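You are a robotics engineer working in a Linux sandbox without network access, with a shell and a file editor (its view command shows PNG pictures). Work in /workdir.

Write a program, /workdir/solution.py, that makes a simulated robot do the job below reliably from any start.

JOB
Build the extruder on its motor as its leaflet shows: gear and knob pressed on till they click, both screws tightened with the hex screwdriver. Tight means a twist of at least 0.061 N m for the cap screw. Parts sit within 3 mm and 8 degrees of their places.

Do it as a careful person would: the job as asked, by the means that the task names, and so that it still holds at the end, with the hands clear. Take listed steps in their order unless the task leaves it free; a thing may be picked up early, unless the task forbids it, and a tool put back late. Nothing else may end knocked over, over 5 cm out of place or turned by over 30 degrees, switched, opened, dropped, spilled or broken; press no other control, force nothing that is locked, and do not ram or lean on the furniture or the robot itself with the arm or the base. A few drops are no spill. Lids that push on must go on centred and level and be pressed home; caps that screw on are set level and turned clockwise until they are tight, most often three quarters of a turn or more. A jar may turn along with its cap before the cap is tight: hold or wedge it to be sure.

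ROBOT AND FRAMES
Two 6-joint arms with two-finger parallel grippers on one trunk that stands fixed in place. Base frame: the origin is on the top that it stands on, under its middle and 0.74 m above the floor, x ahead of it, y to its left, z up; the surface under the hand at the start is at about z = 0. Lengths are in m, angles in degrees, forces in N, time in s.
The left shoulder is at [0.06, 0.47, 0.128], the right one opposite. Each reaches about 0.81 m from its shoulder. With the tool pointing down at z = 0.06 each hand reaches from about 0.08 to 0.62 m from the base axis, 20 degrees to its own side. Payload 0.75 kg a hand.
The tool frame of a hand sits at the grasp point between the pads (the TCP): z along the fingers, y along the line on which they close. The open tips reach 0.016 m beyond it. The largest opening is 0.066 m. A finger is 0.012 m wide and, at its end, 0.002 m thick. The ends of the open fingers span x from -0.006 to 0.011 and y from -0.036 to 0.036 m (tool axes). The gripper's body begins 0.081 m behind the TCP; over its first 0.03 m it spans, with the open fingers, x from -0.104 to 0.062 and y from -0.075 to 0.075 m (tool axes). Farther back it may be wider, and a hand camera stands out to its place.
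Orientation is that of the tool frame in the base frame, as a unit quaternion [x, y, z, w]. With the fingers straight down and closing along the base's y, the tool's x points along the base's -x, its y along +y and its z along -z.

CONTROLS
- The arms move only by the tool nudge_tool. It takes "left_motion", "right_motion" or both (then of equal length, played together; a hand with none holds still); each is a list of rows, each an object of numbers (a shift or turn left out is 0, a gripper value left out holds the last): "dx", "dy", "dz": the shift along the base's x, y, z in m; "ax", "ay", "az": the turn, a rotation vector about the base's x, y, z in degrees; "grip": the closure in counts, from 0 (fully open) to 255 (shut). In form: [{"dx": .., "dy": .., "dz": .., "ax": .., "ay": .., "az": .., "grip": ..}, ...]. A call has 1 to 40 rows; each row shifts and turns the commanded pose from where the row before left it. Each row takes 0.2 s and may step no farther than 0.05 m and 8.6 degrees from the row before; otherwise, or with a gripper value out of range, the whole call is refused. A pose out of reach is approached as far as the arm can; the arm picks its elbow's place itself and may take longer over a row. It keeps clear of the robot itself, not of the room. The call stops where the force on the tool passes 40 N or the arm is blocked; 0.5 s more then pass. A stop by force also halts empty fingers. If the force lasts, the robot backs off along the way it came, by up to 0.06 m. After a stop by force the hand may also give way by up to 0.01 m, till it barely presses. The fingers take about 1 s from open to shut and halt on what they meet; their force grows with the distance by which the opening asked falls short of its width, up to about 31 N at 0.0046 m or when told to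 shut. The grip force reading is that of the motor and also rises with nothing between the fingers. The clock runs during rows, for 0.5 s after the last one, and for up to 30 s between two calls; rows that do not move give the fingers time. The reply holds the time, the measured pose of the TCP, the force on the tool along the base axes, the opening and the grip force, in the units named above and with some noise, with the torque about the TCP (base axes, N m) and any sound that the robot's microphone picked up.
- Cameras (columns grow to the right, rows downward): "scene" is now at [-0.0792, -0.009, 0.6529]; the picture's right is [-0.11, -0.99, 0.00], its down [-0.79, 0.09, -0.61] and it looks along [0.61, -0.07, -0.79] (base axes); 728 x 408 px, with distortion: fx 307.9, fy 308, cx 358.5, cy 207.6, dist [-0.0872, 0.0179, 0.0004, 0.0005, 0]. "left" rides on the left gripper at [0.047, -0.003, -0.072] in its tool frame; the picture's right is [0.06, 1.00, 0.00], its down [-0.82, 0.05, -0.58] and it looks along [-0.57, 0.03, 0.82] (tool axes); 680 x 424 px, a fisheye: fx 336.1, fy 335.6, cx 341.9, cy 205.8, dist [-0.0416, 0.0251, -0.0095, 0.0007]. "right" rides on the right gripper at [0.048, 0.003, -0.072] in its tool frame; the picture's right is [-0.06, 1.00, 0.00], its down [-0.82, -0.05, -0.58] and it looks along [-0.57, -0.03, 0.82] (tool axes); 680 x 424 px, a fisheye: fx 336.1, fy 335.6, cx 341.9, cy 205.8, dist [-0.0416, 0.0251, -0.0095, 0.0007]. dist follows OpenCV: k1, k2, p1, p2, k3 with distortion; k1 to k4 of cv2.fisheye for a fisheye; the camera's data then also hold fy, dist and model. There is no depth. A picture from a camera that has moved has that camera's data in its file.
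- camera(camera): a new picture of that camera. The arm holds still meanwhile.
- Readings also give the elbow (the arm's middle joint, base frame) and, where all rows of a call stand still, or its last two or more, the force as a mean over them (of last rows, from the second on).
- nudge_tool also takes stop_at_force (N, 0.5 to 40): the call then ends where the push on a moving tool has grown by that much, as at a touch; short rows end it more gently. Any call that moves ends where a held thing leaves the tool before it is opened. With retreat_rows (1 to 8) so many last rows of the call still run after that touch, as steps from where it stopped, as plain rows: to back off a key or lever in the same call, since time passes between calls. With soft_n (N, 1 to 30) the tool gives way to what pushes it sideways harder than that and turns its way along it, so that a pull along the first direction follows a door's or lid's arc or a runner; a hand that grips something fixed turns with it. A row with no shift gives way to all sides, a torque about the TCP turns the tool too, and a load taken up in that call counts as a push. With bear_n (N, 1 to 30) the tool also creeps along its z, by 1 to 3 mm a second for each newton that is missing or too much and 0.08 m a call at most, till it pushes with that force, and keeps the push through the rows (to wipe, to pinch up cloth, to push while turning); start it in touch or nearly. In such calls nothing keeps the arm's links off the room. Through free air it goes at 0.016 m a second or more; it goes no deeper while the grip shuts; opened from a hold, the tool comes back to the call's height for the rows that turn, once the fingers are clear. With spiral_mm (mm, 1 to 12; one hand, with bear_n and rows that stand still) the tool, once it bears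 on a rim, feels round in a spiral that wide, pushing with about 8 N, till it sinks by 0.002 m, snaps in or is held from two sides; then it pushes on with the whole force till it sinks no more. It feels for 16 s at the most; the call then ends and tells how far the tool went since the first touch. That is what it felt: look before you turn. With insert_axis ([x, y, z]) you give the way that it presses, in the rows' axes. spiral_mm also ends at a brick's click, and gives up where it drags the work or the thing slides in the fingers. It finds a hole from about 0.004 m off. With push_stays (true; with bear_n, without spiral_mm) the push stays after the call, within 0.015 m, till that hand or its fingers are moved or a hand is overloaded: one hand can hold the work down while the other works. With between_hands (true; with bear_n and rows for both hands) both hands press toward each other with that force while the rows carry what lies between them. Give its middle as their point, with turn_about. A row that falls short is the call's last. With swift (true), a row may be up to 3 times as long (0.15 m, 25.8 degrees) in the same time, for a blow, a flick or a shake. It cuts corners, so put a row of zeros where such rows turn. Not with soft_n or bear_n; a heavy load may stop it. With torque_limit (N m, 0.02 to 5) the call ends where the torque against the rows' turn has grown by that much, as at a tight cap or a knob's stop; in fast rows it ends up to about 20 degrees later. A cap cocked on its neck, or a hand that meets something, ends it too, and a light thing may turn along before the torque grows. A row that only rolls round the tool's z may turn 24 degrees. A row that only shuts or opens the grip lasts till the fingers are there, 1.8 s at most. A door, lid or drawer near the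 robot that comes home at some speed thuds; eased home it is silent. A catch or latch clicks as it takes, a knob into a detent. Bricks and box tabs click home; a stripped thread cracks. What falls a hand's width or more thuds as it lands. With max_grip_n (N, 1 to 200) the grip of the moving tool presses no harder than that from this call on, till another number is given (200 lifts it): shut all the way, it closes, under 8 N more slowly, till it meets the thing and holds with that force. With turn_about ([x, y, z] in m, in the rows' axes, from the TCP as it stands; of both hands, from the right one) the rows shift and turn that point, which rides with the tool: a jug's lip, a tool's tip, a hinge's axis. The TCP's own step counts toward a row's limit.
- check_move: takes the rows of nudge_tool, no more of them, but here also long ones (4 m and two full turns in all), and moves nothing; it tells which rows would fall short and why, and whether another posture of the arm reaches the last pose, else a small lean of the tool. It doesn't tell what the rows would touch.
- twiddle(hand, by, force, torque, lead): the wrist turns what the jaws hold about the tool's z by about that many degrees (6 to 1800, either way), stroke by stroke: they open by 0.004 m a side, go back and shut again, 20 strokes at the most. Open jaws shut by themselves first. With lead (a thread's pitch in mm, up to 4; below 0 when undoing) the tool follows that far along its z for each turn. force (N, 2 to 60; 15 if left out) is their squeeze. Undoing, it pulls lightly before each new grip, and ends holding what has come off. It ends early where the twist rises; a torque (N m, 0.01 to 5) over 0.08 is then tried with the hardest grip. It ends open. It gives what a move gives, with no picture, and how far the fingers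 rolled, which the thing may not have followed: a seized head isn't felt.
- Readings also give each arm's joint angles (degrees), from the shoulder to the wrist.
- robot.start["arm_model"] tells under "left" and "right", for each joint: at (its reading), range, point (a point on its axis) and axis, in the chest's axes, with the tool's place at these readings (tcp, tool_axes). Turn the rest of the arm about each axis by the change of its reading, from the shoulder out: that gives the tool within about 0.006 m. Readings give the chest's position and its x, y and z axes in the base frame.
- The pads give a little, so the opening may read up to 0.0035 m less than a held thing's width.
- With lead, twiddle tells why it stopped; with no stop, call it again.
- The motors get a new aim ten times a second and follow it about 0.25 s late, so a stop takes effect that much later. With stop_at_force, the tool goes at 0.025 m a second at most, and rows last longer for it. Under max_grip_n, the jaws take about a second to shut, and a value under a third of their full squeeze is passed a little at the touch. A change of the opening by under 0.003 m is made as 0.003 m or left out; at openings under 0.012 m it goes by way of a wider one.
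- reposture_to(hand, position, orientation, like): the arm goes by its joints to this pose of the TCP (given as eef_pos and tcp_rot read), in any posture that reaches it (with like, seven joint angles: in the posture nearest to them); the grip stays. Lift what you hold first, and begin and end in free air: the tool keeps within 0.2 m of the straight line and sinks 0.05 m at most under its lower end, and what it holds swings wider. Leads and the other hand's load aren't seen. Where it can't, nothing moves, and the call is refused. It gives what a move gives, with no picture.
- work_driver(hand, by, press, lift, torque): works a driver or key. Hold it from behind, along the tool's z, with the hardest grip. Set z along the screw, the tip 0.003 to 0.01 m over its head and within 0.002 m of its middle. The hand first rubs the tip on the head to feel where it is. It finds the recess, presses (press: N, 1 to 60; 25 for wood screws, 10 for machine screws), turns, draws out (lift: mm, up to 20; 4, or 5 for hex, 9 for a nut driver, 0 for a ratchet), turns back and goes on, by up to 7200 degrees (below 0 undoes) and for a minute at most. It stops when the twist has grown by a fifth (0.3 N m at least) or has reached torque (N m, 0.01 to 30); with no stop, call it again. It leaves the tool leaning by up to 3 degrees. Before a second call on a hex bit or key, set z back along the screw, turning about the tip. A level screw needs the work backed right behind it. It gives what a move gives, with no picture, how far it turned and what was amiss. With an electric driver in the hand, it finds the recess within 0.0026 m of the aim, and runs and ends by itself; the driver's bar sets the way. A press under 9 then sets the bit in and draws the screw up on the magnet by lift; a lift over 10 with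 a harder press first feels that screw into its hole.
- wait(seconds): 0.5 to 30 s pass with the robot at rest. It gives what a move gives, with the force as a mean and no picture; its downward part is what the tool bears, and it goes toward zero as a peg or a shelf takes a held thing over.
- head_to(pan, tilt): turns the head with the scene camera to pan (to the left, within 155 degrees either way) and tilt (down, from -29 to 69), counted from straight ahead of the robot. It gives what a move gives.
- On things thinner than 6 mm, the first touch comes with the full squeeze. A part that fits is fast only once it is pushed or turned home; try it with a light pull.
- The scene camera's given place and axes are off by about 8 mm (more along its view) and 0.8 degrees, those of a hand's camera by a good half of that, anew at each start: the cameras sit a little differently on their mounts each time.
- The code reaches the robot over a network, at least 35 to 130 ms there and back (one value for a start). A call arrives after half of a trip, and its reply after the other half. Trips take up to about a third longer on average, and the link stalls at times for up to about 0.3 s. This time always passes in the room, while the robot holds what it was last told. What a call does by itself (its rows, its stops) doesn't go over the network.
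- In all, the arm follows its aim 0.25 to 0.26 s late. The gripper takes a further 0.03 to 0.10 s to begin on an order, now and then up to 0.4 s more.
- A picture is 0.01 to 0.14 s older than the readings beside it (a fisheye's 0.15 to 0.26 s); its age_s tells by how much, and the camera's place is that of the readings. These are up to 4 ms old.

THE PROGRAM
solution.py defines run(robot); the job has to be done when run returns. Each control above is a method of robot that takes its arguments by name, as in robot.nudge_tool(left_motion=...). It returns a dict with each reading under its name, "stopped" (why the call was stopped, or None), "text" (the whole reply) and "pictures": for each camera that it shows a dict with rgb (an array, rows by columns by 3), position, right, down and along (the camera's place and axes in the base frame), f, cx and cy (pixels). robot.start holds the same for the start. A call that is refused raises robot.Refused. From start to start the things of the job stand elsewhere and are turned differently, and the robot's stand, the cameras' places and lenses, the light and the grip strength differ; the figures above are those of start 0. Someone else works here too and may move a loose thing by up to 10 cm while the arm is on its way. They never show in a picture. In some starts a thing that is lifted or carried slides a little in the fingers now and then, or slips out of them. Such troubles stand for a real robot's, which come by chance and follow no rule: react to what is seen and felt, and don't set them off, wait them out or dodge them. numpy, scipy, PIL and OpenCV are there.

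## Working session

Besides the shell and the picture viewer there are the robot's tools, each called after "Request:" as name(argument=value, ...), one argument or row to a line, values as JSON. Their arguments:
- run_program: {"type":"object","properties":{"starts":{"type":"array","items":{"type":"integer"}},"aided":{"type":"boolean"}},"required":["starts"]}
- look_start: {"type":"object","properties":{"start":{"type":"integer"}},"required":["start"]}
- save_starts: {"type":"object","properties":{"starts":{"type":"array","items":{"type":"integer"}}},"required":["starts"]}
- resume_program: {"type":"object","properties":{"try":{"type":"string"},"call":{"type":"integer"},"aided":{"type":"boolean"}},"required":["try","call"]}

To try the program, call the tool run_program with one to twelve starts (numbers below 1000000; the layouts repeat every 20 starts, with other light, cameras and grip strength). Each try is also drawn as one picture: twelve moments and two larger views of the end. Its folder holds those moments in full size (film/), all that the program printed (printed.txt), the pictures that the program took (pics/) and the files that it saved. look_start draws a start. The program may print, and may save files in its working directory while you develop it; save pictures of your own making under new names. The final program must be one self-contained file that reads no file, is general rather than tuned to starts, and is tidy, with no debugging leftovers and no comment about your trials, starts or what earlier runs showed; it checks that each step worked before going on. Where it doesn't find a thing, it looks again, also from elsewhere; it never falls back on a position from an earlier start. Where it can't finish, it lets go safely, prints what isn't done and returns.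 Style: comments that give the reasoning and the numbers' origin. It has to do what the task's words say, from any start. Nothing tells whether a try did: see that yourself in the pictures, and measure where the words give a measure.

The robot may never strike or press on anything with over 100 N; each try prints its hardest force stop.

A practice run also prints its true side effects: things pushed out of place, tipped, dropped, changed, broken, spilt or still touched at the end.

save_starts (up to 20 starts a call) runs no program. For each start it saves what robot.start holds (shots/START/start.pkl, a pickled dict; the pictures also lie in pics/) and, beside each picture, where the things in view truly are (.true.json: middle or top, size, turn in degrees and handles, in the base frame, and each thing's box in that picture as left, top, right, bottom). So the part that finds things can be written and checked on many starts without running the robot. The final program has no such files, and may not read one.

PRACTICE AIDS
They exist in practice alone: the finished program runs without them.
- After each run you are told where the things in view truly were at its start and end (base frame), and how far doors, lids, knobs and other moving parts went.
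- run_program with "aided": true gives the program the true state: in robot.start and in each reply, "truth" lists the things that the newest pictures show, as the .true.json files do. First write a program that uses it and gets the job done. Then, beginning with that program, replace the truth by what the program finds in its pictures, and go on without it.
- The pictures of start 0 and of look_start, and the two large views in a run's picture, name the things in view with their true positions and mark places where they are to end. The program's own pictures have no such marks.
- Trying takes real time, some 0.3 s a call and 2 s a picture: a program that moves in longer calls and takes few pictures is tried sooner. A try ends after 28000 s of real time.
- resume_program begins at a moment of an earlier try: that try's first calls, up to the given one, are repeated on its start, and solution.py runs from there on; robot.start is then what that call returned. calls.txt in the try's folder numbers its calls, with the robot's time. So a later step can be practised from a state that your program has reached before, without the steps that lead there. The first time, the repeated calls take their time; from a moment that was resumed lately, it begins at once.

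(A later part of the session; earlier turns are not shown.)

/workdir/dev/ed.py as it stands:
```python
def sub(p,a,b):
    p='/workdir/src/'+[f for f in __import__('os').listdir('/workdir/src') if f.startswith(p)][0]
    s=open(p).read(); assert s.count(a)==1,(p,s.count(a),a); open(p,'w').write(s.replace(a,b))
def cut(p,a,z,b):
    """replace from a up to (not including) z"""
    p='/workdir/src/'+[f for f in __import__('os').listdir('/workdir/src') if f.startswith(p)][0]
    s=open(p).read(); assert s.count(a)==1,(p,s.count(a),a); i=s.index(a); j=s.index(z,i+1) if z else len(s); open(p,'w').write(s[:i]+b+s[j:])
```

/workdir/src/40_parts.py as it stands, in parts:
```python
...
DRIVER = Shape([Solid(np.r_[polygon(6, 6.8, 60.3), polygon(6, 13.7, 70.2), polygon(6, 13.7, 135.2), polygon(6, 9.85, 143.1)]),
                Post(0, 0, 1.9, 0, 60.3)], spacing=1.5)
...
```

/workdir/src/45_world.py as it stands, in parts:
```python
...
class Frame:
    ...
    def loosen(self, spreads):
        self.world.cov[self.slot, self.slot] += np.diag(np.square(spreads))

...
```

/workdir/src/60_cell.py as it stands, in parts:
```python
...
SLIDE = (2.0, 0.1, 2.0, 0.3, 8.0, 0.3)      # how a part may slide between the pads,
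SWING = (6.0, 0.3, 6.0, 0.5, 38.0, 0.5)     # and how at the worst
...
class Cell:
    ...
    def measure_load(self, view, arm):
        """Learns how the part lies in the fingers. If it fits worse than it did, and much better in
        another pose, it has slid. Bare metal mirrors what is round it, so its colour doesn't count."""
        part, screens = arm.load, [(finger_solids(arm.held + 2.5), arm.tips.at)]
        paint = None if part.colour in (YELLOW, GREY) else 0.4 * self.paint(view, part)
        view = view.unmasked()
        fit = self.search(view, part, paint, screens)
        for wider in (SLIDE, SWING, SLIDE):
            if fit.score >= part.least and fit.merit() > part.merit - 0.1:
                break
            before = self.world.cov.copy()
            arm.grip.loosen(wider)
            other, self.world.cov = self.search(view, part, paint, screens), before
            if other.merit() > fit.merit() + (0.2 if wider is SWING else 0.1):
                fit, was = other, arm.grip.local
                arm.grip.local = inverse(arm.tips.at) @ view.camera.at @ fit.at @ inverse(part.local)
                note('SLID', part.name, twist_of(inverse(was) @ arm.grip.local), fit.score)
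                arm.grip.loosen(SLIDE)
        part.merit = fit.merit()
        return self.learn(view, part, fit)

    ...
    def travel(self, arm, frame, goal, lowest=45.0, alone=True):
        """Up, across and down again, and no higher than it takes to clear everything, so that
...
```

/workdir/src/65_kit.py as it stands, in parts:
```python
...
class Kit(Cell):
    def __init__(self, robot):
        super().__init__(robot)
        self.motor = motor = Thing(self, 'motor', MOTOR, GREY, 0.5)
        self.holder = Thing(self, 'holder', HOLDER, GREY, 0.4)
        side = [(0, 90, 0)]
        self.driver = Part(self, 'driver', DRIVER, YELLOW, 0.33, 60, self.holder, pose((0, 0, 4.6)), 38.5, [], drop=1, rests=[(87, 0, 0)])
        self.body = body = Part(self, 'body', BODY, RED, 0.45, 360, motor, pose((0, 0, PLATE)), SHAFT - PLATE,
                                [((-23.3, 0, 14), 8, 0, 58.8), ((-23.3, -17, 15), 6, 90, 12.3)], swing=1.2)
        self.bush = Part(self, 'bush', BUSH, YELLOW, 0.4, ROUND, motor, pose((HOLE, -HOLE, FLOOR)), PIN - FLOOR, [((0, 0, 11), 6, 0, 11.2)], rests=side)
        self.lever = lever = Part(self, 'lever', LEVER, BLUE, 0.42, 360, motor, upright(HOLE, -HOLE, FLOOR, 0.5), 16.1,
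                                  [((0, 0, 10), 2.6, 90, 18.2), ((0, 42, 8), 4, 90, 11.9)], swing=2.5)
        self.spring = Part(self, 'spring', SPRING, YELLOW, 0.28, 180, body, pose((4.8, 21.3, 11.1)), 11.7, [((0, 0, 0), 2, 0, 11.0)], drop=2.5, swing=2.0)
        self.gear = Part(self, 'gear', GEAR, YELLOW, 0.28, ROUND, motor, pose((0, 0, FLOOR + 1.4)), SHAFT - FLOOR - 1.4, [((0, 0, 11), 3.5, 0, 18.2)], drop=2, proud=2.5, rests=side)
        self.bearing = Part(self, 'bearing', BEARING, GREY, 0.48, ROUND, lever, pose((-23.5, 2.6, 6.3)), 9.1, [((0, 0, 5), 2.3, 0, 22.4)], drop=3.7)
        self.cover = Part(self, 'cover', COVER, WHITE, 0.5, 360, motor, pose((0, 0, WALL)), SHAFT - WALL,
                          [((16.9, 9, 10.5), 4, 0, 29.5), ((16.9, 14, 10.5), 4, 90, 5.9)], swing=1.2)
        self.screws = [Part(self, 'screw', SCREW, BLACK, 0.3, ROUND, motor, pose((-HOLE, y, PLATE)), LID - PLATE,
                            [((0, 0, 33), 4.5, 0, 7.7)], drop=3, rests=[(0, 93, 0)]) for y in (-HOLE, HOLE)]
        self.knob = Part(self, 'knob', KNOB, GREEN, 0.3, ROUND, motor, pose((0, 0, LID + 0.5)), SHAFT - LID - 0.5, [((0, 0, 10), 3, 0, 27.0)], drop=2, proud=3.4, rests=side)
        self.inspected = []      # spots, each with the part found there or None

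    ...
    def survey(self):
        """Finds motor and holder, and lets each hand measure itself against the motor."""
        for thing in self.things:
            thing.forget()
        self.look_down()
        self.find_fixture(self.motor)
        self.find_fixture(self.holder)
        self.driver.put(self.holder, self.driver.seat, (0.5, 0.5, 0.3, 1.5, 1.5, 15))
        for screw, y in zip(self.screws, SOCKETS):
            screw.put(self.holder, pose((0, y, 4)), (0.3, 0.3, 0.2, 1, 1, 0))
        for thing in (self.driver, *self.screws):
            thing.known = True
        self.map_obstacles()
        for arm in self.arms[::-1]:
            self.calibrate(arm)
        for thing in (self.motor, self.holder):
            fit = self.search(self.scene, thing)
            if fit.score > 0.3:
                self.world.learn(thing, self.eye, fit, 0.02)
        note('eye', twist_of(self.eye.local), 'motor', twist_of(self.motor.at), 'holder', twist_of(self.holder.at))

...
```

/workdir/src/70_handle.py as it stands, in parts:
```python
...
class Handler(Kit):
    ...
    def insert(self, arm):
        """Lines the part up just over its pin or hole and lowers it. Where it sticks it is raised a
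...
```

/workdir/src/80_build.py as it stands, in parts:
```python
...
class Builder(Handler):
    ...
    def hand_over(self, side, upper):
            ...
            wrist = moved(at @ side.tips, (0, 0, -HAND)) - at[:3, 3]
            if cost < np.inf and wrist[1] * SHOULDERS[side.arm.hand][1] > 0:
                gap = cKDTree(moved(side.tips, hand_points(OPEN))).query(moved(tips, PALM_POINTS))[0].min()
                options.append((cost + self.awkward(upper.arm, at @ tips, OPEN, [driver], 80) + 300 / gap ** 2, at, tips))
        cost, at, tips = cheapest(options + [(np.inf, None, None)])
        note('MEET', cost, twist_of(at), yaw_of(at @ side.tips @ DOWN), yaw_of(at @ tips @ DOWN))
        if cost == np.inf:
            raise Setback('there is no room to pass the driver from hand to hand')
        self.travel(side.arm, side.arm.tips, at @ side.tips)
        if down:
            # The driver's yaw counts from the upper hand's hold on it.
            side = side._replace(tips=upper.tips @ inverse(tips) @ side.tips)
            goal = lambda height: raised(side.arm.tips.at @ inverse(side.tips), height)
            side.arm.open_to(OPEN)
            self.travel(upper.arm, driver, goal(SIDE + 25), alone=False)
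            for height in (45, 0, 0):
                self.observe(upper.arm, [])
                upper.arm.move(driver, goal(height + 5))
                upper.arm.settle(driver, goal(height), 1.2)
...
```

View /workdir/dev/a.png

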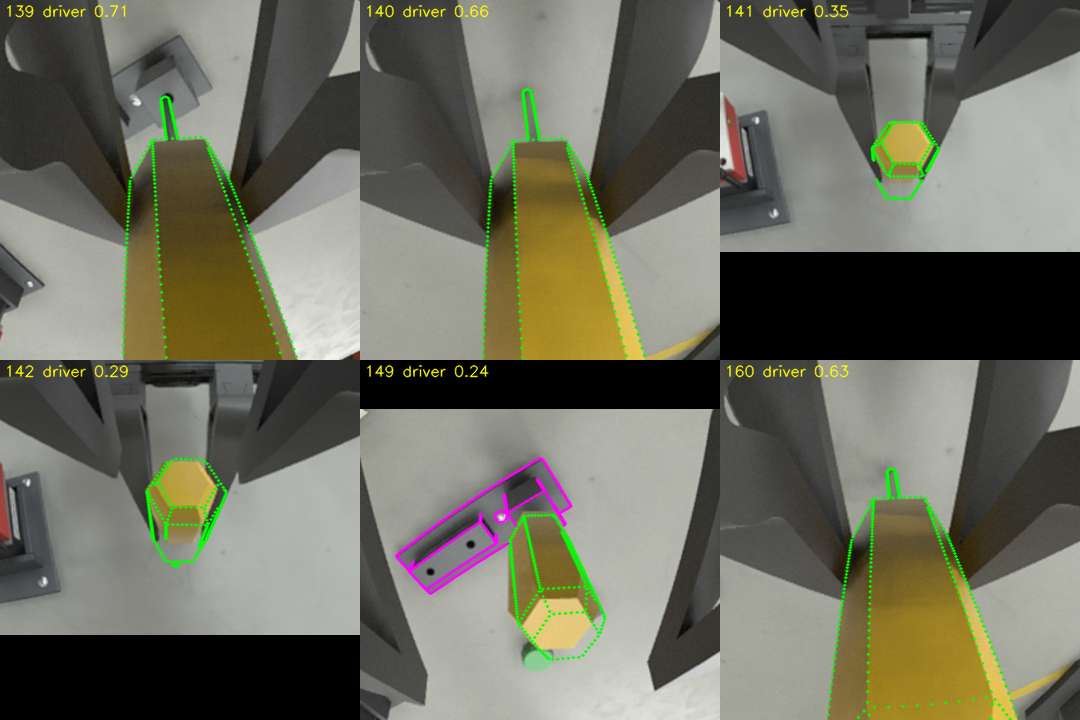

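```bash
cd /workdir; python3 - <<'E'
import sys; sys.path.insert(0,'dev')
from ed import *
sub('65',"38.5, [], drop=1, rests=[(87, 0, 0)])\n","38.5, [], drop=6, rests=[(87, 0, 0)])\n        self.driver.play = (0.5, 0.5, 0.3, 2, 2, 8)      # it leans in its wide hole\n")
sub('65',"(0.5, 0.5, 0.3, 1.5, 1.5, 15))","np.add(self.driver.play, (0, 0, 0, 0, 0, 7)))")
sub('60',"for wider in (SLIDE, SWING, SLIDE):","for wider in (SLIDE, SWING if part.shape is not DRIVER else SLIDE, SLIDE):")
sub('80',"""        self.travel(side.arm, side.arm.tips, at @ side.tips)
""","""        self.travel(side.arm, side.arm.tips, at @ side.tips)
        side.arm.tool.loosen((1.5, 1.5, 1.5, 2, 2, 2))      # the arm wasn't measured in postures like this one
""")
E
for r in 0 3; do awk '/STEP 14/,/STEP 16/' runs/020_start$r/log.txt | grep -v 'CHECKP\|see \(holder\|cover\|body\|lever\|motor\)\|settled' | sed 's/  */ /g; s/\[ /[/g' | sed -E "s/^\[[0-9]+ t[0-9]+ (p[0-9]+)\]/\1/; s/ m 0.00//; s/ [0-9.]+s$//; s/(\.[0-9])[0-9]/\1/g; s/doubt.*//" | cut -c1-100 | head -64; echo; done
```

```text
p95 STEP 14 put in the screw
p96 see screw 0.8 115 m 0.2 [0. -0.0 -0. -1.0 -0.6 -0.0]
p96 PLAN screw right 0.4 best put 0.2 lean 0.0
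p97 see screw 0.6 89 m 0.7 [0.3 0.2 0.2 -0.2 0.2 -0.0]
p98 see screw 0.7 97 m 0.7 [0.2 0.1 0.2 -0.0 -0.1 -0.0]
p99 see screw 0.6 100 m 0.7 [0.1 0.0 0.2 0.0 -0.1 -0. ]
p99 took screw [-0.1 1.1 0.5 -0.2 -0.1 0.2] width 7.1
p100 see screw 0.5 162 m 0.3 [0.9 1.5 0.5 0.4 -1.0 0.0]
p100 see screw 0.7 158 m 0.3 [1.0 0.3 4.0 1.7 -1.9 -0.0]
p100 SLID screw [0.6 -0.0 -4.0 1.9 -1.7 0.1] 0.7
p100 see screw 0.7 159 m 0.3 [0.1 -0.4 1.0 0.2 -0.4 0. ]
p100 see screw 0.7 159 m 0.3 [0.1 -0.4 0.9 0.2 -0.3 -0.0]
p100 held [0.7 0. -8.6 2.0 -1.8 0.1] 7.1
p101 see screw 0.6 158 m 0.2 [0.0 0.4 0.7 0.4 -0.0 0. ]
p101 see screw 0.6 159 m 0.2 [0.0 0.4 0.6 0.6 -0.0 0. ]
p101 see screw 0.6 159 m 0.2 [0.1 0.5 0.6 0.6 -0.1 0. ]
p101 see screw 0.6 159 m 0.2 [0.0 0.4 0.6 0.6 -0.0 0. ]
p102 see screw 0.6 158 m 0.2 [-0.3 0.2 0.9 0.0 0.0 0. ]
p102 grip [0.7 0.0 -8.9 1.7 -1.7 0.1] 
p102 lower 0.1 lag 0.1 push -0.4
p103 see screw 0.6 141 m 0.1 [-1.3 0.7 0.6 1.1 1.9 0.0]
p103 screw tip [-1.5 0.7 -4.0] 1.9
p103 lower 0.2 lag 0.2 push 2.7
p103 lowered [-0.2 -1.9 3.2 -2.2 0.1 0.1]
p104 see screw 0.7 68 [0.0 0.1 0.1 -0.0 0.0 -0. ]
p104 placed screw [-0.1 0.0 0.0 -0. -0.0 0. ]
p104 STEP 15 put in the screw
p105 see screw 0.7 114 m 0.2 [-0.0 -0.0 -0. -0.4 -0.6 0. ]
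p105 PLAN screw right 6.0 best put 0.2 lean 36.0
p106 see screw 0.5 114 m 0.4 [-0.0 0.0 0. -0.0 0.3 -0. ]
p107 see screw 0.5 114 m 0.4 [0.4 0.1 -0.1 -0.0 0.0 -0.0]
p108 see screw 0.5 118 m 0.5 [0.1 -0.0 0.4 0.1 0.0 -0. ]
p108 took screw [0.1 -0.6 -0.2 0.1 -0.0 0.0] width 7.1
p109 see screw 0.5 180 m 0.3 [0.4 -0.2 0.4 0.2 -0.4 0.0]
p109 see screw 0.6 167 m 0.4 [-3.1 13.0 2.0 20.6 4.9 0.0]
p109 SLID screw [1.1 0.0 -0.8 -0.3 21.2 0.3] 0.6
p109 see screw 0.5 177 m 0.4 [-4.1 15.4 12.3 30.1 7.8 0.3]
p109 see screw 0.5 177 m 0.4 [-4.1 15.4 12.3 29.9 7.8 0.3]
p109 held [1.2 0.0 -5.4 -0.3 20.7 0.3] 7.1
p110 see screw 0.6 170 m 0.1 [0.1 -0.1 0.0 -0.2 -0.3 -0. ]
p110 see screw 0.7 183 m 0.2 [3.4 -3.5 2.8 -11.5 -11.2 -0.1]
p110 SLID screw [2.6 0.0 -3.6 0.1 -16.1 -0.0] 0.7
p110 SETBACK put in the screw the screw has turned in the fingers
p111 see screw 0.6 183 m 0.2 [-0.3 -0.6 0.3 0.2 -0.1 0. ]
p112 see screw 0.6 183 m 0.2 [-0.3 -0.4 0.3 0.0 -0.0 0. ]
p112 grip [2.9 0.0 -10.3 -0.2 4.1 0.3] 
p112 lower 1.9 lag 3.4 push 4.2
p113 see screw 0.7 165 m 0.2 [-0.3 -0.5 0.2 -0.2 0.2 -0. ]
p113 screw tip [-0.6 0.9 -2.0] 0.4
p113 lower -0.2 lag -1.8 push 0.7
p113 lowered [1.7 -0.5 2.7 -0.1 0.2 0.1]
p114 see screw 0.4 82 [-2.1 1.2 1.1 -0.2 -0.3 0. ]
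p114 placed screw [1.6 0.2 0.4 -0.0 0.2 0. ]
p114 STEP 16 tighten a screw

p85 STEP 14 put in the screw
p86 see screw 0.6 109 m 0.3 [-0.1 0.4 0.1 0.2 -0.2 0. ]
p86 PLAN screw right 2.0 best put 0.2 lean 12.0
p87 see screw 0.5 101 m 0.5 [0.2 0.1 0.1 0.1 -0.1 -0.0]
p88 see screw 0.6 105 m 0.5 [0.1 0.3 0.0 0.0 -0.1 -0.0]
p89 see screw 0.6 109 m 0.5 [0.2 0.2 0.0 0.0 -0.0 -0.0]
p89 took screw [-0.3 -1.0 1.1 0.3 0.0 0.0] width 7.2
p90 see screw 0.6 170 m 0.2 [1.4 0.0 0.0 0.1 -2.0 -0.0]
p90 see screw 0.7 168 m 0.2 [1.5 -0.1 1.2 -1.3 -3.5 -0.0]
p90 see screw 0.7 168 m 0.2 [1.2 0.3 1.7 -1.1 -3.4 -0.0]
p90 see screw 0.7 168 m 0.2 [1.5 -0.1 1.2 -1.3 -3.5 -0.0]
p90 held [-0.1 0.1 -4.4 -1.4 -1.3 0.3 ] 7.2
p91 see screw 0.6 170 m 0.3 [-0.0 -0.6 0.5 -0.2 0.2 0. ]
p92 see screw 0.6 170 m 0.3 [-0.1 -0.3 0.6 -0.2 0.2 0. ]
p92 grip [0.1 0.0 -4.5 -1.5 -1.3 0.3] 
p92 lower -0.7 lag -1.7 push -1.0
p93 see screw 0.6 142 m 0.2 [0.4 1.6 1.4 4.2 -1.1 0. ]
p93 screw tip [-0.2 1.1 -4.4] 2.4
p93 lower 0.4 lag 1.9 push 0.2
p93 lowered [1.7 0.3 3.4 -2.0 -1.9 -0.0]
p94 see screw 0.7 72 [0.3 -0.2 -0.1 0.0 0.0 0.0]
p94 placed screw [-0.3 -0.1 -0.2 0.0 -0.0 -0. ]
p94 STEP 15 put in the screw
p95 see screw 0.7 113 m 0.2 [0. -0.1 -0.1 -0.1 -0.7 0. ]
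p95 PLAN screw right 5.8 best put 0.2 lean 36.0
p96 see screw 0.6 114 m 0.4 [0.2 0.3 -0. -0.1 0.0 -0.0]
p97 see screw 0.5 114 m 0.4 [0.1 0.1 -0.0 -0.0 -0.2 -0.0]
p98 see screw 0.6 116 m 0.5 [0. 0.0 -0.1 -0.0 0.0 -0. ]
p98 took screw [1.1 -1.5 0.8 0.2 0.0 0.0] width 6.8
p99 see screw 0.5 177 m 0.3 [1.5 0.2 0.1 0.1 -2.4 0.0]
p99 see screw 0.6 177 m 0.3 [1.3 0.8 0.8 -1.2 -3.4 0.0]
p99 see screw 0.6 177 m 0.3 [1.2 0.9 1.0 -1.4 -3.6 0.0]
p99 see screw 0.6 177 m 0.3 [1.3 0.8 0.8 -1.2 -3.4 0.0]
p99 held [0.0 0.2 -4.4 -1.6 -1.2 1.1] 6.8
p100 see screw 0.6 177 m 0.3 [-0.0 -0.6 0.2 -0.2 0.0 -0. ]
p101 see screw 0.6 177 m 0.3 [-0.0 -0.4 0.4 -0.1 -0.0 0. ]
p101 grip [0.3 0.0 -4.5 -1.4 -1.4 1.0] 
p101 lower 0.1 lag -0.0 push 0.2
p102 see screw 0.6 158 m 0.2 [-1.6 -2.7 0.9 -3.9 2.2 0.0]
p102 screw tip [-1.7 -2.3 -4.2] 4.7
p102 lowered [-1.0 2.7 21.6 4.1 2.2 0.0]
p103 see screw 0.6 177 m 0.3 [0.4 1.0 1.3 5.5 -3.1 -0.0]
p103 grip [0.6 0.0 -4.8 -1.5 -1.9 1.1] 
p103 lower -2.8 lag -1.3 push -0.9
p104 see screw 0.6 148 m 0.2 [-1.7 -3.0 1.1 -4.2 2.3 0.0]
p104 see screw 0.6 150 m 0.2 [-2.9 -4.7 1.9 -5.2 3.0 0.0]
p104 see screw 0.6 154 m 0.1 [-3.9 -6.1 2.6 -5.6 3.4 0.0]
p104 see screw 0.6 150 m 0.2 [-2.9 -4.7 1.9 -5.2 3.0 0.0]
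p104 screw tip [-2.2 -3.4 -7.0] 5.2
p104 lowered [-1.7 3.7 18.8 4.4 2.6 0.2]
p105 see screw 0.7 181 m 0.3 [-0.5 -0.7 0.8 -0.0 0.0 0. ]
p105 grip [0.7 0.0 -5.0 -1.5 2.8 1.0] 
p105 lower 5.0 lag 6.5 push 2.4
p106 see screw 0.6 181 m 0.3 [-0.8 -1.3 0.9 -1.0 0.5 0. ]
p106 screw tip [0.4 2.7 1.1] 0.3
p106 lowered [2.1 -1.7 27.0 0.2 0.1 0.3]
p107 see screw 0.6 181 m 0.3 [-0.7 -1.6 -0.2 -2.3 1.1 0.0]
p107 grip [1.1 0.0 -5.2 -1.5 6.6 0.9] 
p107 lower 5.2 lag 7.4 push 3.4
p108 see screw 0.6 164 m 0.2 [-1.6 -3.2 -0.9 -8.2 4.5 0.0]
p108 screw tip [-1.4 -1.1 0.8] 7.0
p108 lowered [-0.2 1.8 26.7 6.0 3.5 0.1]
p109 see screw 0.6 165 m 0.2 [-0.8 -1.4 0.1 -1.9 1.0 -0. ]
p109 grip [1.4 0.0 -4.5 -1.5 16.7 0.7] 
```

```bash
cd /workdir; ls; ls src dev; wc -l src/*; cat src/80_build*
```

```text
dev
pics
runs
shots
solution.py
src
start0
dev:
70_old.py
a.png
a1.png
a2.png
aid.py
an1.py
b.png
ba0.py
ba1.py
base.py
bundle.py
c.png
cam.py
cleartest.py
col.py
droop.py
droop2.py
droop3.py
dyn.py
dyn2.py
ed.py
exp1.py
exp2.py
exp3.py
exp4.py
exp5.py
exp6.py
exp7.py
fing.py
fing2.py
fing3.py
fing4.py
gn.py
h1.py
hold.pkl
hold.py
hold2.py
kin0.pkl
kin0.py
kin1.py
kin2.py
kin3.py
kin4.pkl
kin4.py
kin5.py
kin6.py
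kin7.pkl
kin7.py
kin8.py
lay.py
lay2.py
lg.sh
lib.py
m0.png
m12.png
m18.png
m6.png
make.sh
masks.py
mont.py
mot.py
n1.py
p2.py
parts.py
pick.py
plantest.py
r1.txt
r2.txt
raw.py
raw2.py
raw3.py
raws.py
refit.py
refit2.py
res.py
show.py
src_old
state.py
t1.py
t2.py
t3.py
t4.py
t5.py
t6.py
tr.py
wrap.py
z1.py
zoom.py

src:
10_math.py
15_arm.py
20_shape.py
30_view.py
40_parts.py
45_world.py
50_servo.py
55_chart.py
60_cell.py
65_kit.py
70_handle.py
80_build.py
    93 src/10_math.py
    72 src/15_arm.py
   147 src/20_shape.py
   235 src/30_view.py
    87 src/40_parts.py
   107 src/45_world.py
   192 src/50_servo.py
    73 src/55_chart.py
   233 src/60_cell.py
   205 src/65_kit.py
   256 src/70_handle.py
   294 src/80_build.py
  1994 total


# ---------------------------------------------------------------------------------------------
# The job
# ---------------------------------------------------------------------------------------------

DEEP, SHALLOW, SIDE = 89.0, 119.0, 85.0      # where the hands pinch the driver's handle, from its tip
RECESS, PITCH, TRAVEL = 2.7, 0.68, 4.2      # how deep the pressed bit sinks into a head, the thread's pitch, a screw's way down
# The wrist's stroke: five faces of the hexagon and its backlash, so that the bit fits again after turning back.
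FIRST_ROLL, LAST_ROLL = -145.0, 163.0
TIGHT = 0.14      # N m: the 0.061 asked for, the wrist's friction of 0.02, and a margin for the reading's noise


class Builder(Handler):
    # Pressing and lining up

    def reach_for(self, point, yaws, width, depth=0.0):
        """Brings the best suited hand over that point. Gives the arm and its fingertips' pose in the motor's frame."""
        cost, arm, tips = cheapest((self.awkward(arm, raised(self.motor.at @ tips, 4), width) + (lean / 13) ** 2, arm, tips)
                                   for arm, yaw, lean in product(self.arms, yaws, (0, 12, -12, 24, -24))
                                   for tips in [hand_pose(point, yaw, lean) @ pose((0, 0, depth))])
        if cost == np.inf:
            raise Setback('neither hand can get at the motor')
        self.travel(arm, arm.tips, raised(self.motor.at @ tips, 45))
        return arm, tips

    def press(self, part):
        """Pushes on the part's top with the fingertips either side of the shaft, till it clicks."""
        arm, tips = self.reach_for((0, 0, part.seat[2, 3] + part.shape.corners[:, 2].max()), range(0, 360, 15), 11.5)
        for force in (18, 24, 30):
            arm.open_to(OPEN)
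            self.observe(arm, self.marks() + [part])
            note('before press', twist_of(part.local))
            arm.open_to(11.5)
            arm.settle(arm.tips, raised(self.motor.at @ tips, 22), 0.8)
            arm.heard.clear()
            self.lower(arm, arm.tips, (self.motor.at @ tips)[2, 3] + 1)
            arm.read(self.robot.nudge_tool(**{arm.hand + '_motion': [{}] * 8}, bear_n=force, insert_axis=[0, 0, -1]))
            note('pressed', force, twist_of(inverse(self.motor.at @ tips) @ arm.tips.at), arm.force, arm.heard)
            arm.back_off(45)
            self.jostle()
            if arm.heard:
                part.put(part.base, part.seat, part.play)
                return
        raise Setback(f'the {part.name} does not click')

    def squeeze(self, parts, point, yaw, width, good):
        """Shuts the fingers on the parts, centred on where they belong, till they are seen to lie well."""
        arm, tips = self.reach_for(point, (yaw, yaw + 180), width + 30, 5)
        arm.open_to(min(width + 30, OPEN))
        for count in range(4):
            seen = self.observe(arm, self.marks())
            note('squeeze?', [twist_of(p.local)[[0, 1, 5]] for p in parts], [p.name for p in seen])
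            if count and good():
                return
            arm.move(arm.tips, raised(self.motor.at @ tips, 20))
            arm.settle(arm.tips, raised(self.motor.at @ tips, 17), 1.0)
            arm.move(arm.tips, self.motor.at @ tips, 4)
            arm.settle(arm.tips, self.motor.at @ tips, 0.45, 5)
            arm.open_to(width - 2.5)
            note('squeezed', arm.width, twist_of(inverse(self.motor.at @ tips) @ arm.tips.at))
            arm.open_to(min(width + 30, OPEN))
            arm.rise(45)
            for part in parts:
                part.put(part.base, part.seat, part.play)
        raise Setback(f'the {parts[-1].name} does not stay straight')

    def straighten_lever(self, within):
        good = lambda: abs(yaw_of(self.lever.local) - yaw_of(self.lever.seat)) < within
        if not good():
            self.squeeze([self.lever], moved(self.lever.seat, (0, 59, 10)), 90, 11.9, good)

    def square_up(self):
        """Body and cover are equally wide, so one squeeze across both lines up their screw holes, which
        are 0.75 mm wider all round than the screws."""
        holes = np.array([(-HOLE, HOLE, 0), (-HOLE, -HOLE, 0)])
        parts = [self.body, self.cover]
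        self.squeeze(parts, (-14, 0, WALL - 3), 0, 58.8, lambda: max(length((moved(part.local, holes) - holes)[:, :2]).max() for part in parts) < 0.8)

    # The screwdriver

    @staticmethod
    def axial(arm, height):
        """A hold on two flats of the driver's handle that has its shank on the wrist's axis."""
        return Hold(0.0, arm, hand_pose((0, 0, height), 90, 0) @ arm.tips.local, TIPS[2, 3], 23.7)

    @staticmethod
    def sideways(arm):
        """Holds low on the handle, with the camera on top, which leave the rest to a hand from above."""
        return [Hold(0.0, arm, hand_pose((0, 0, SIDE), 90, lean) @ pose((0, 0, 12)), 12.0, 23.7) for lean in (-65, -72)]

    def working(self, hold, screw):
        """The cost of working on the screw with this hold, and the driver's pose on it."""
        away = screw.at[:3, 3] - SHOULDERS[hold.arm.hand]
        at = upright(*moved(screw.at, (0, 0, 35)), np.degrees(np.arctan2(away[1], away[0])) - yaw_of(hold.tips @ DOWN))
        return strain(hold.arm.hand, at @ hold.tips @ inverse(TIPS)), at

    def hand_over(self, side, upper):
        """Passes the driver between these two holds, low over a free spot. The hand at the side comes
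        first and stands still; the upper one does the lining up, and leaves first."""
        driver, down = self.driver, upper.arm.load is not None
        options = []
        for spot, yaw, turned in product(FREE_SPOTS, range(0, 360, 20), (0, 180)):
            at, tips = upright(*spot, 15, yaw), upright(0, 0, 0, turned + yaw_of(side.tips @ DOWN) - yaw_of(upper.tips @ DOWN)) @ upper.tips
            cost = self.awkward(side.arm, at @ side.tips, OPEN, [driver])
            # Each wrist keeps to its own side of the driver.
            wrist = moved(at @ side.tips, (0, 0, -HAND)) - at[:3, 3]
            if cost < np.inf and wrist[1] * SHOULDERS[side.arm.hand][1] > 0:
                gap = cKDTree(moved(side.tips, hand_points(OPEN))).query(moved(tips, PALM_POINTS))[0].min()
                options.append((cost + self.awkward(upper.arm, at @ tips, OPEN, [driver], 80) + 300 / gap ** 2, at, tips))
        cost, at, tips = cheapest(options + [(np.inf, None, None)])
        note('MEET', cost, twist_of(at), yaw_of(at @ side.tips @ DOWN), yaw_of(at @ tips @ DOWN))
        if cost == np.inf:
            raise Setback('there is no room to pass the driver from hand to hand')
        self.travel(side.arm, side.arm.tips, at @ side.tips)
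        side.arm.tool.loosen((1.5, 1.5, 1.5, 2, 2, 2))      # the arm wasn't measured in postures like this one
        if down:
            # The driver's yaw counts from the upper hand's hold on it.
            side = side._replace(tips=upper.tips @ inverse(tips) @ side.tips)
            goal = lambda height: raised(side.arm.tips.at @ inverse(side.tips), height)
            side.arm.open_to(OPEN)
            self.travel(upper.arm, driver, goal(SIDE + 25), alone=False)
            for height in (45, 0, 0):
                self.observe(upper.arm, [])
                upper.arm.move(driver, goal(height + 5))
                upper.arm.settle(driver, goal(height), 1.2)
                if driver not in self.observe(side.arm, [driver]) and height == 0:
                    raise Setback('the driver is not between the fingers')
            self.grasp(driver, side)
            upper.arm.rise(70)
        else:
            self.observe(side.arm, [])
            self.take(driver, upper._replace(tips=tips))
            upper.arm.rise(SIDE)
        self.park(upper.arm)

    def off_axis(self, arm):
        """How far the driver's tip lies from the axis about which the wrist turns it."""
        return length((inverse(arm.tool.at) @ self.driver.at)[:2, 3])

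    def wield(self, screw):
        """Gets the driver straight into a hand that can work on the screw. If that hand can't reach
        the holder, the other one hands it over."""
        driver, arm = self.driver, self.carrier(self.driver)
        if arm and self.off_axis(arm) < 3 and self.working(self.present_hold(arm), screw)[0] < np.inf:
            return arm
        self.stow()
        self.find(driver)
        holds = [self.axial(arm, DEEP) for arm in self.arms]
        direct = self.taking(driver, [hold._replace(cost=self.working(hold, screw)[0]) for hold in holds], driver.at)
        note('WIELD', direct.cost, direct.arm.hand)
        if direct.cost < np.inf:
            return self.take(driver, direct)
        cost, upper = cheapest((self.working(hold, screw)[0], hold) for hold in (self.axial(arm, SHALLOW) for arm in self.arms))
        if cost == np.inf:
            raise Unfinished('the screw is out of reach for the driver')
        helper = next(arm for arm in self.arms if arm is not upper.arm)
        self.take(driver, self.taking(driver, self.sideways(helper), driver.at))
        self.hand_over(self.present_hold(helper), upper)
        return upper.arm

    def stow(self):
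        """Stands the driver in its holder again."""
        arm = self.carrier(self.driver)
        if arm and self.putting(self.driver, self.present_hold(arm))[0] == np.inf:
            helper = next(other for other in self.arms if other is not arm)
            side = self.taking(self.driver, self.sideways(helper), self.holder.at @ self.driver.seat)
            self.hand_over(side, self.present_hold(arm))
            arm = helper
        if arm:
            self.insert(arm)

    def tighten(self, screw):
        """Drives the screw stroke by stroke: the wrist turns back with the bit clear of the head, sets it
        in and turns it as far as it can. The robot's own work_driver leans these soft arms off the head."""
        arm, misses = self.wield(screw), 0
        self.travel(arm, self.driver, raised(self.working(self.present_hold(arm), screw)[1], 30))
        arm.anchor()
        self.observe(arm, self.marks() + [screw])
        for _ in range(30):
            arm.roll(FIRST_ROLL - arm.command[5])
            arm.grip.loosen((0.2, 0.03, 0.2, 0.1, 1.0, 0.1))
            if self.driver not in self.observe(arm, self.marks() + [screw]) or self.off_axis(arm) > 5:
                raise Setback('the driver has turned in the fingers')
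            aside = 0.7 * arm.tool.at[:3, :2] @ PROBES[misses % len(PROBES)]
            arm.settle(self.driver, upright(*moved(screw.at, (0, 0, 36.5)) + aside, yaw_of(self.driver.at)), 0.45, 5)
            # A command 8 mm below the head presses with some 10 N.
            arm.sink(self.driver, self.bit_from(screw)[2] + 8)
            if self.feel_for_recess(arm, screw):
                tight = self.drive(arm, screw)
            else:
                tight, misses = False, misses + 1
            note('stroke', _, 'miss', misses, 'axis', self.off_axis(arm), 'bit', self.bit_from(screw), 'z', screw.local[2, 3] - PLATE)
            arm.rise(15 + 25 * tight, 5)
            if tight:
                return
        raise Setback('the screw does not get tight')

    def bit_from(self, screw):
        """Where the driver's tip is from the middle of the screw's head."""
        return self.driver.at[:3, 3] - moved(screw.at, (0, 0, 35))

    def feel_for_recess(self, arm, screw):
        """Turns the bit on the head and keeps it over the middle, till it has dropped in."""
        shifted = np.zeros(2)
        while self.bit_from(screw)[2] > -RECESS + 1.1:
            if arm.command[5] > LAST_ROLL - 40 or length(self.bit_from(screw)[:2]) > 3.2:
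                return False
            shift = np.clip(shifted - 0.6 * self.bit_from(screw)[:2], -2, 2) - shifted
            arm.send([arm.command + arm.sideways(self.driver, shift) + (0, 0, 0, 0, 0, 20)])
            shifted += shift
            note('  feel', self.bit_from(screw), arm.torque)
        return length(self.bit_from(screw)[:2]) < 3.2

    def drive(self, arm, screw):
        """Turns the screw, with the bit in it, to the end of the wrist's range. Gives whether it is tight."""
        start, sunk = arm.joints[5], self.bit_from(screw)[2] + RECESS
        # With the wrist's axis over the screw, a driver that has turned between the pads comes straight again.
        axis = moved(arm.tool.at, (0, 0, (inverse(arm.tool.at) @ self.driver.at)[2, 3])) - screw.at[:3, 3]
        note('  in at', start, self.bit_from(screw), 'axis', axis[:2])
        if length(axis[:2]) > 1.5:
            arm.send([arm.command + arm.sideways(self.driver, -0.7 * axis[:2])])
        tight = False
        try:
            arm.roll(LAST_ROLL - arm.command[5], 12, torque_limit=0.06)
        except Setback as stop:
            if 'torque' not in str(stop):
                raise
            while not tight and arm.command[5] < LAST_ROLL:
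                arm.roll(5, 2.6)
                tight = arm.torque > TIGHT - 0.03 and arm.mean_torque() > TIGHT
                note('  twist', arm.joints[5], arm.torque, tight)
            # The twist would hold the bit fast in the recess.
            arm.roll(-4)
        height = screw.local[2, 3] + sunk / 2 - PITCH * (arm.joints[5] - start) / 360
        screw.put(self.motor, pose((*screw.seat[:2, 3], np.clip(height, PLATE - TRAVEL - 0.5, PLATE))), (0.15, 0.15, 0.4, 0.2, 0.2, 0))
        if tight and height > PLATE - TRAVEL / 2:
            raise Setback('the screw binds before its head is down')
        return tight

    # The whole

    def steps(self):
        """In the leaflet's order. The spring, the bearing and the cover only fit if the lever lies straight."""
        steps = [('find the motor', self.survey)]
        put = lambda part: [(f'put in the {part.name}', partial(self.install, part))]
        straight = lambda within: [('straighten the lever', partial(self.straighten_lever, within))]
        press = lambda part: [(f'press the {part.name} on', partial(self.press, part))]
        steps += put(self.body) + put(self.bush) + put(self.lever) + straight(2.2) + put(self.spring) + straight(2.2)
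        steps += put(self.gear) + press(self.gear) + straight(2.2) + put(self.bearing) + straight(2.2) + put(self.cover)
        steps += [('line up the screw holes', self.square_up)] + put(self.screws[0]) + put(self.screws[1])
        steps += [('tighten a screw', partial(self.tighten, screw)) for screw in self.screws] + [('put the driver back', self.stow)]
        return steps + put(self.knob) + press(self.knob) + straight(4.5)

    def recover(self):
        """Gets the hands up and clear, the higher one first."""
        for arm in sorted(self.arms, key=lambda arm: -arm.chain.at[2, 3]):
            if arm.tips.at[2, 3] < 240:
                arm.rise(60)

    def attempt(self, name, step):
        for count in range(7):
            try:
                if count:
                    self.recover()
                return step()
            except (Setback, self.robot.Refused) as setback:
                print(f'Trying again to {name}: {setback}')
                note('SETBACK', name, setback)
        raise Unfinished(f'could not {name}')

    def withdraw(self):
        """Puts down what the hands hold, and parks them."""
        for arm in self.arms:
            for step in (self.stow if arm.load is self.driver else None, partial(self.set_down, arm)):
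                with suppress(Setback, self.robot.Refused):
                    if step and arm.load:
                        step()
        for arm in self.arms:
            with suppress(Setback, self.robot.Refused):
                self.park(arm)


def run(robot):
    builder = Builder(robot)
    steps = builder.steps()
    try:
        while steps:
            builder.attempt(*steps[0])
            steps.pop(0)
        print('The extruder is built.')
    except Unfinished as reason:
        print(f'Giving up: {reason}. Not done: {", ".join(name for name, _ in steps)}.')
    builder.withdraw()
```

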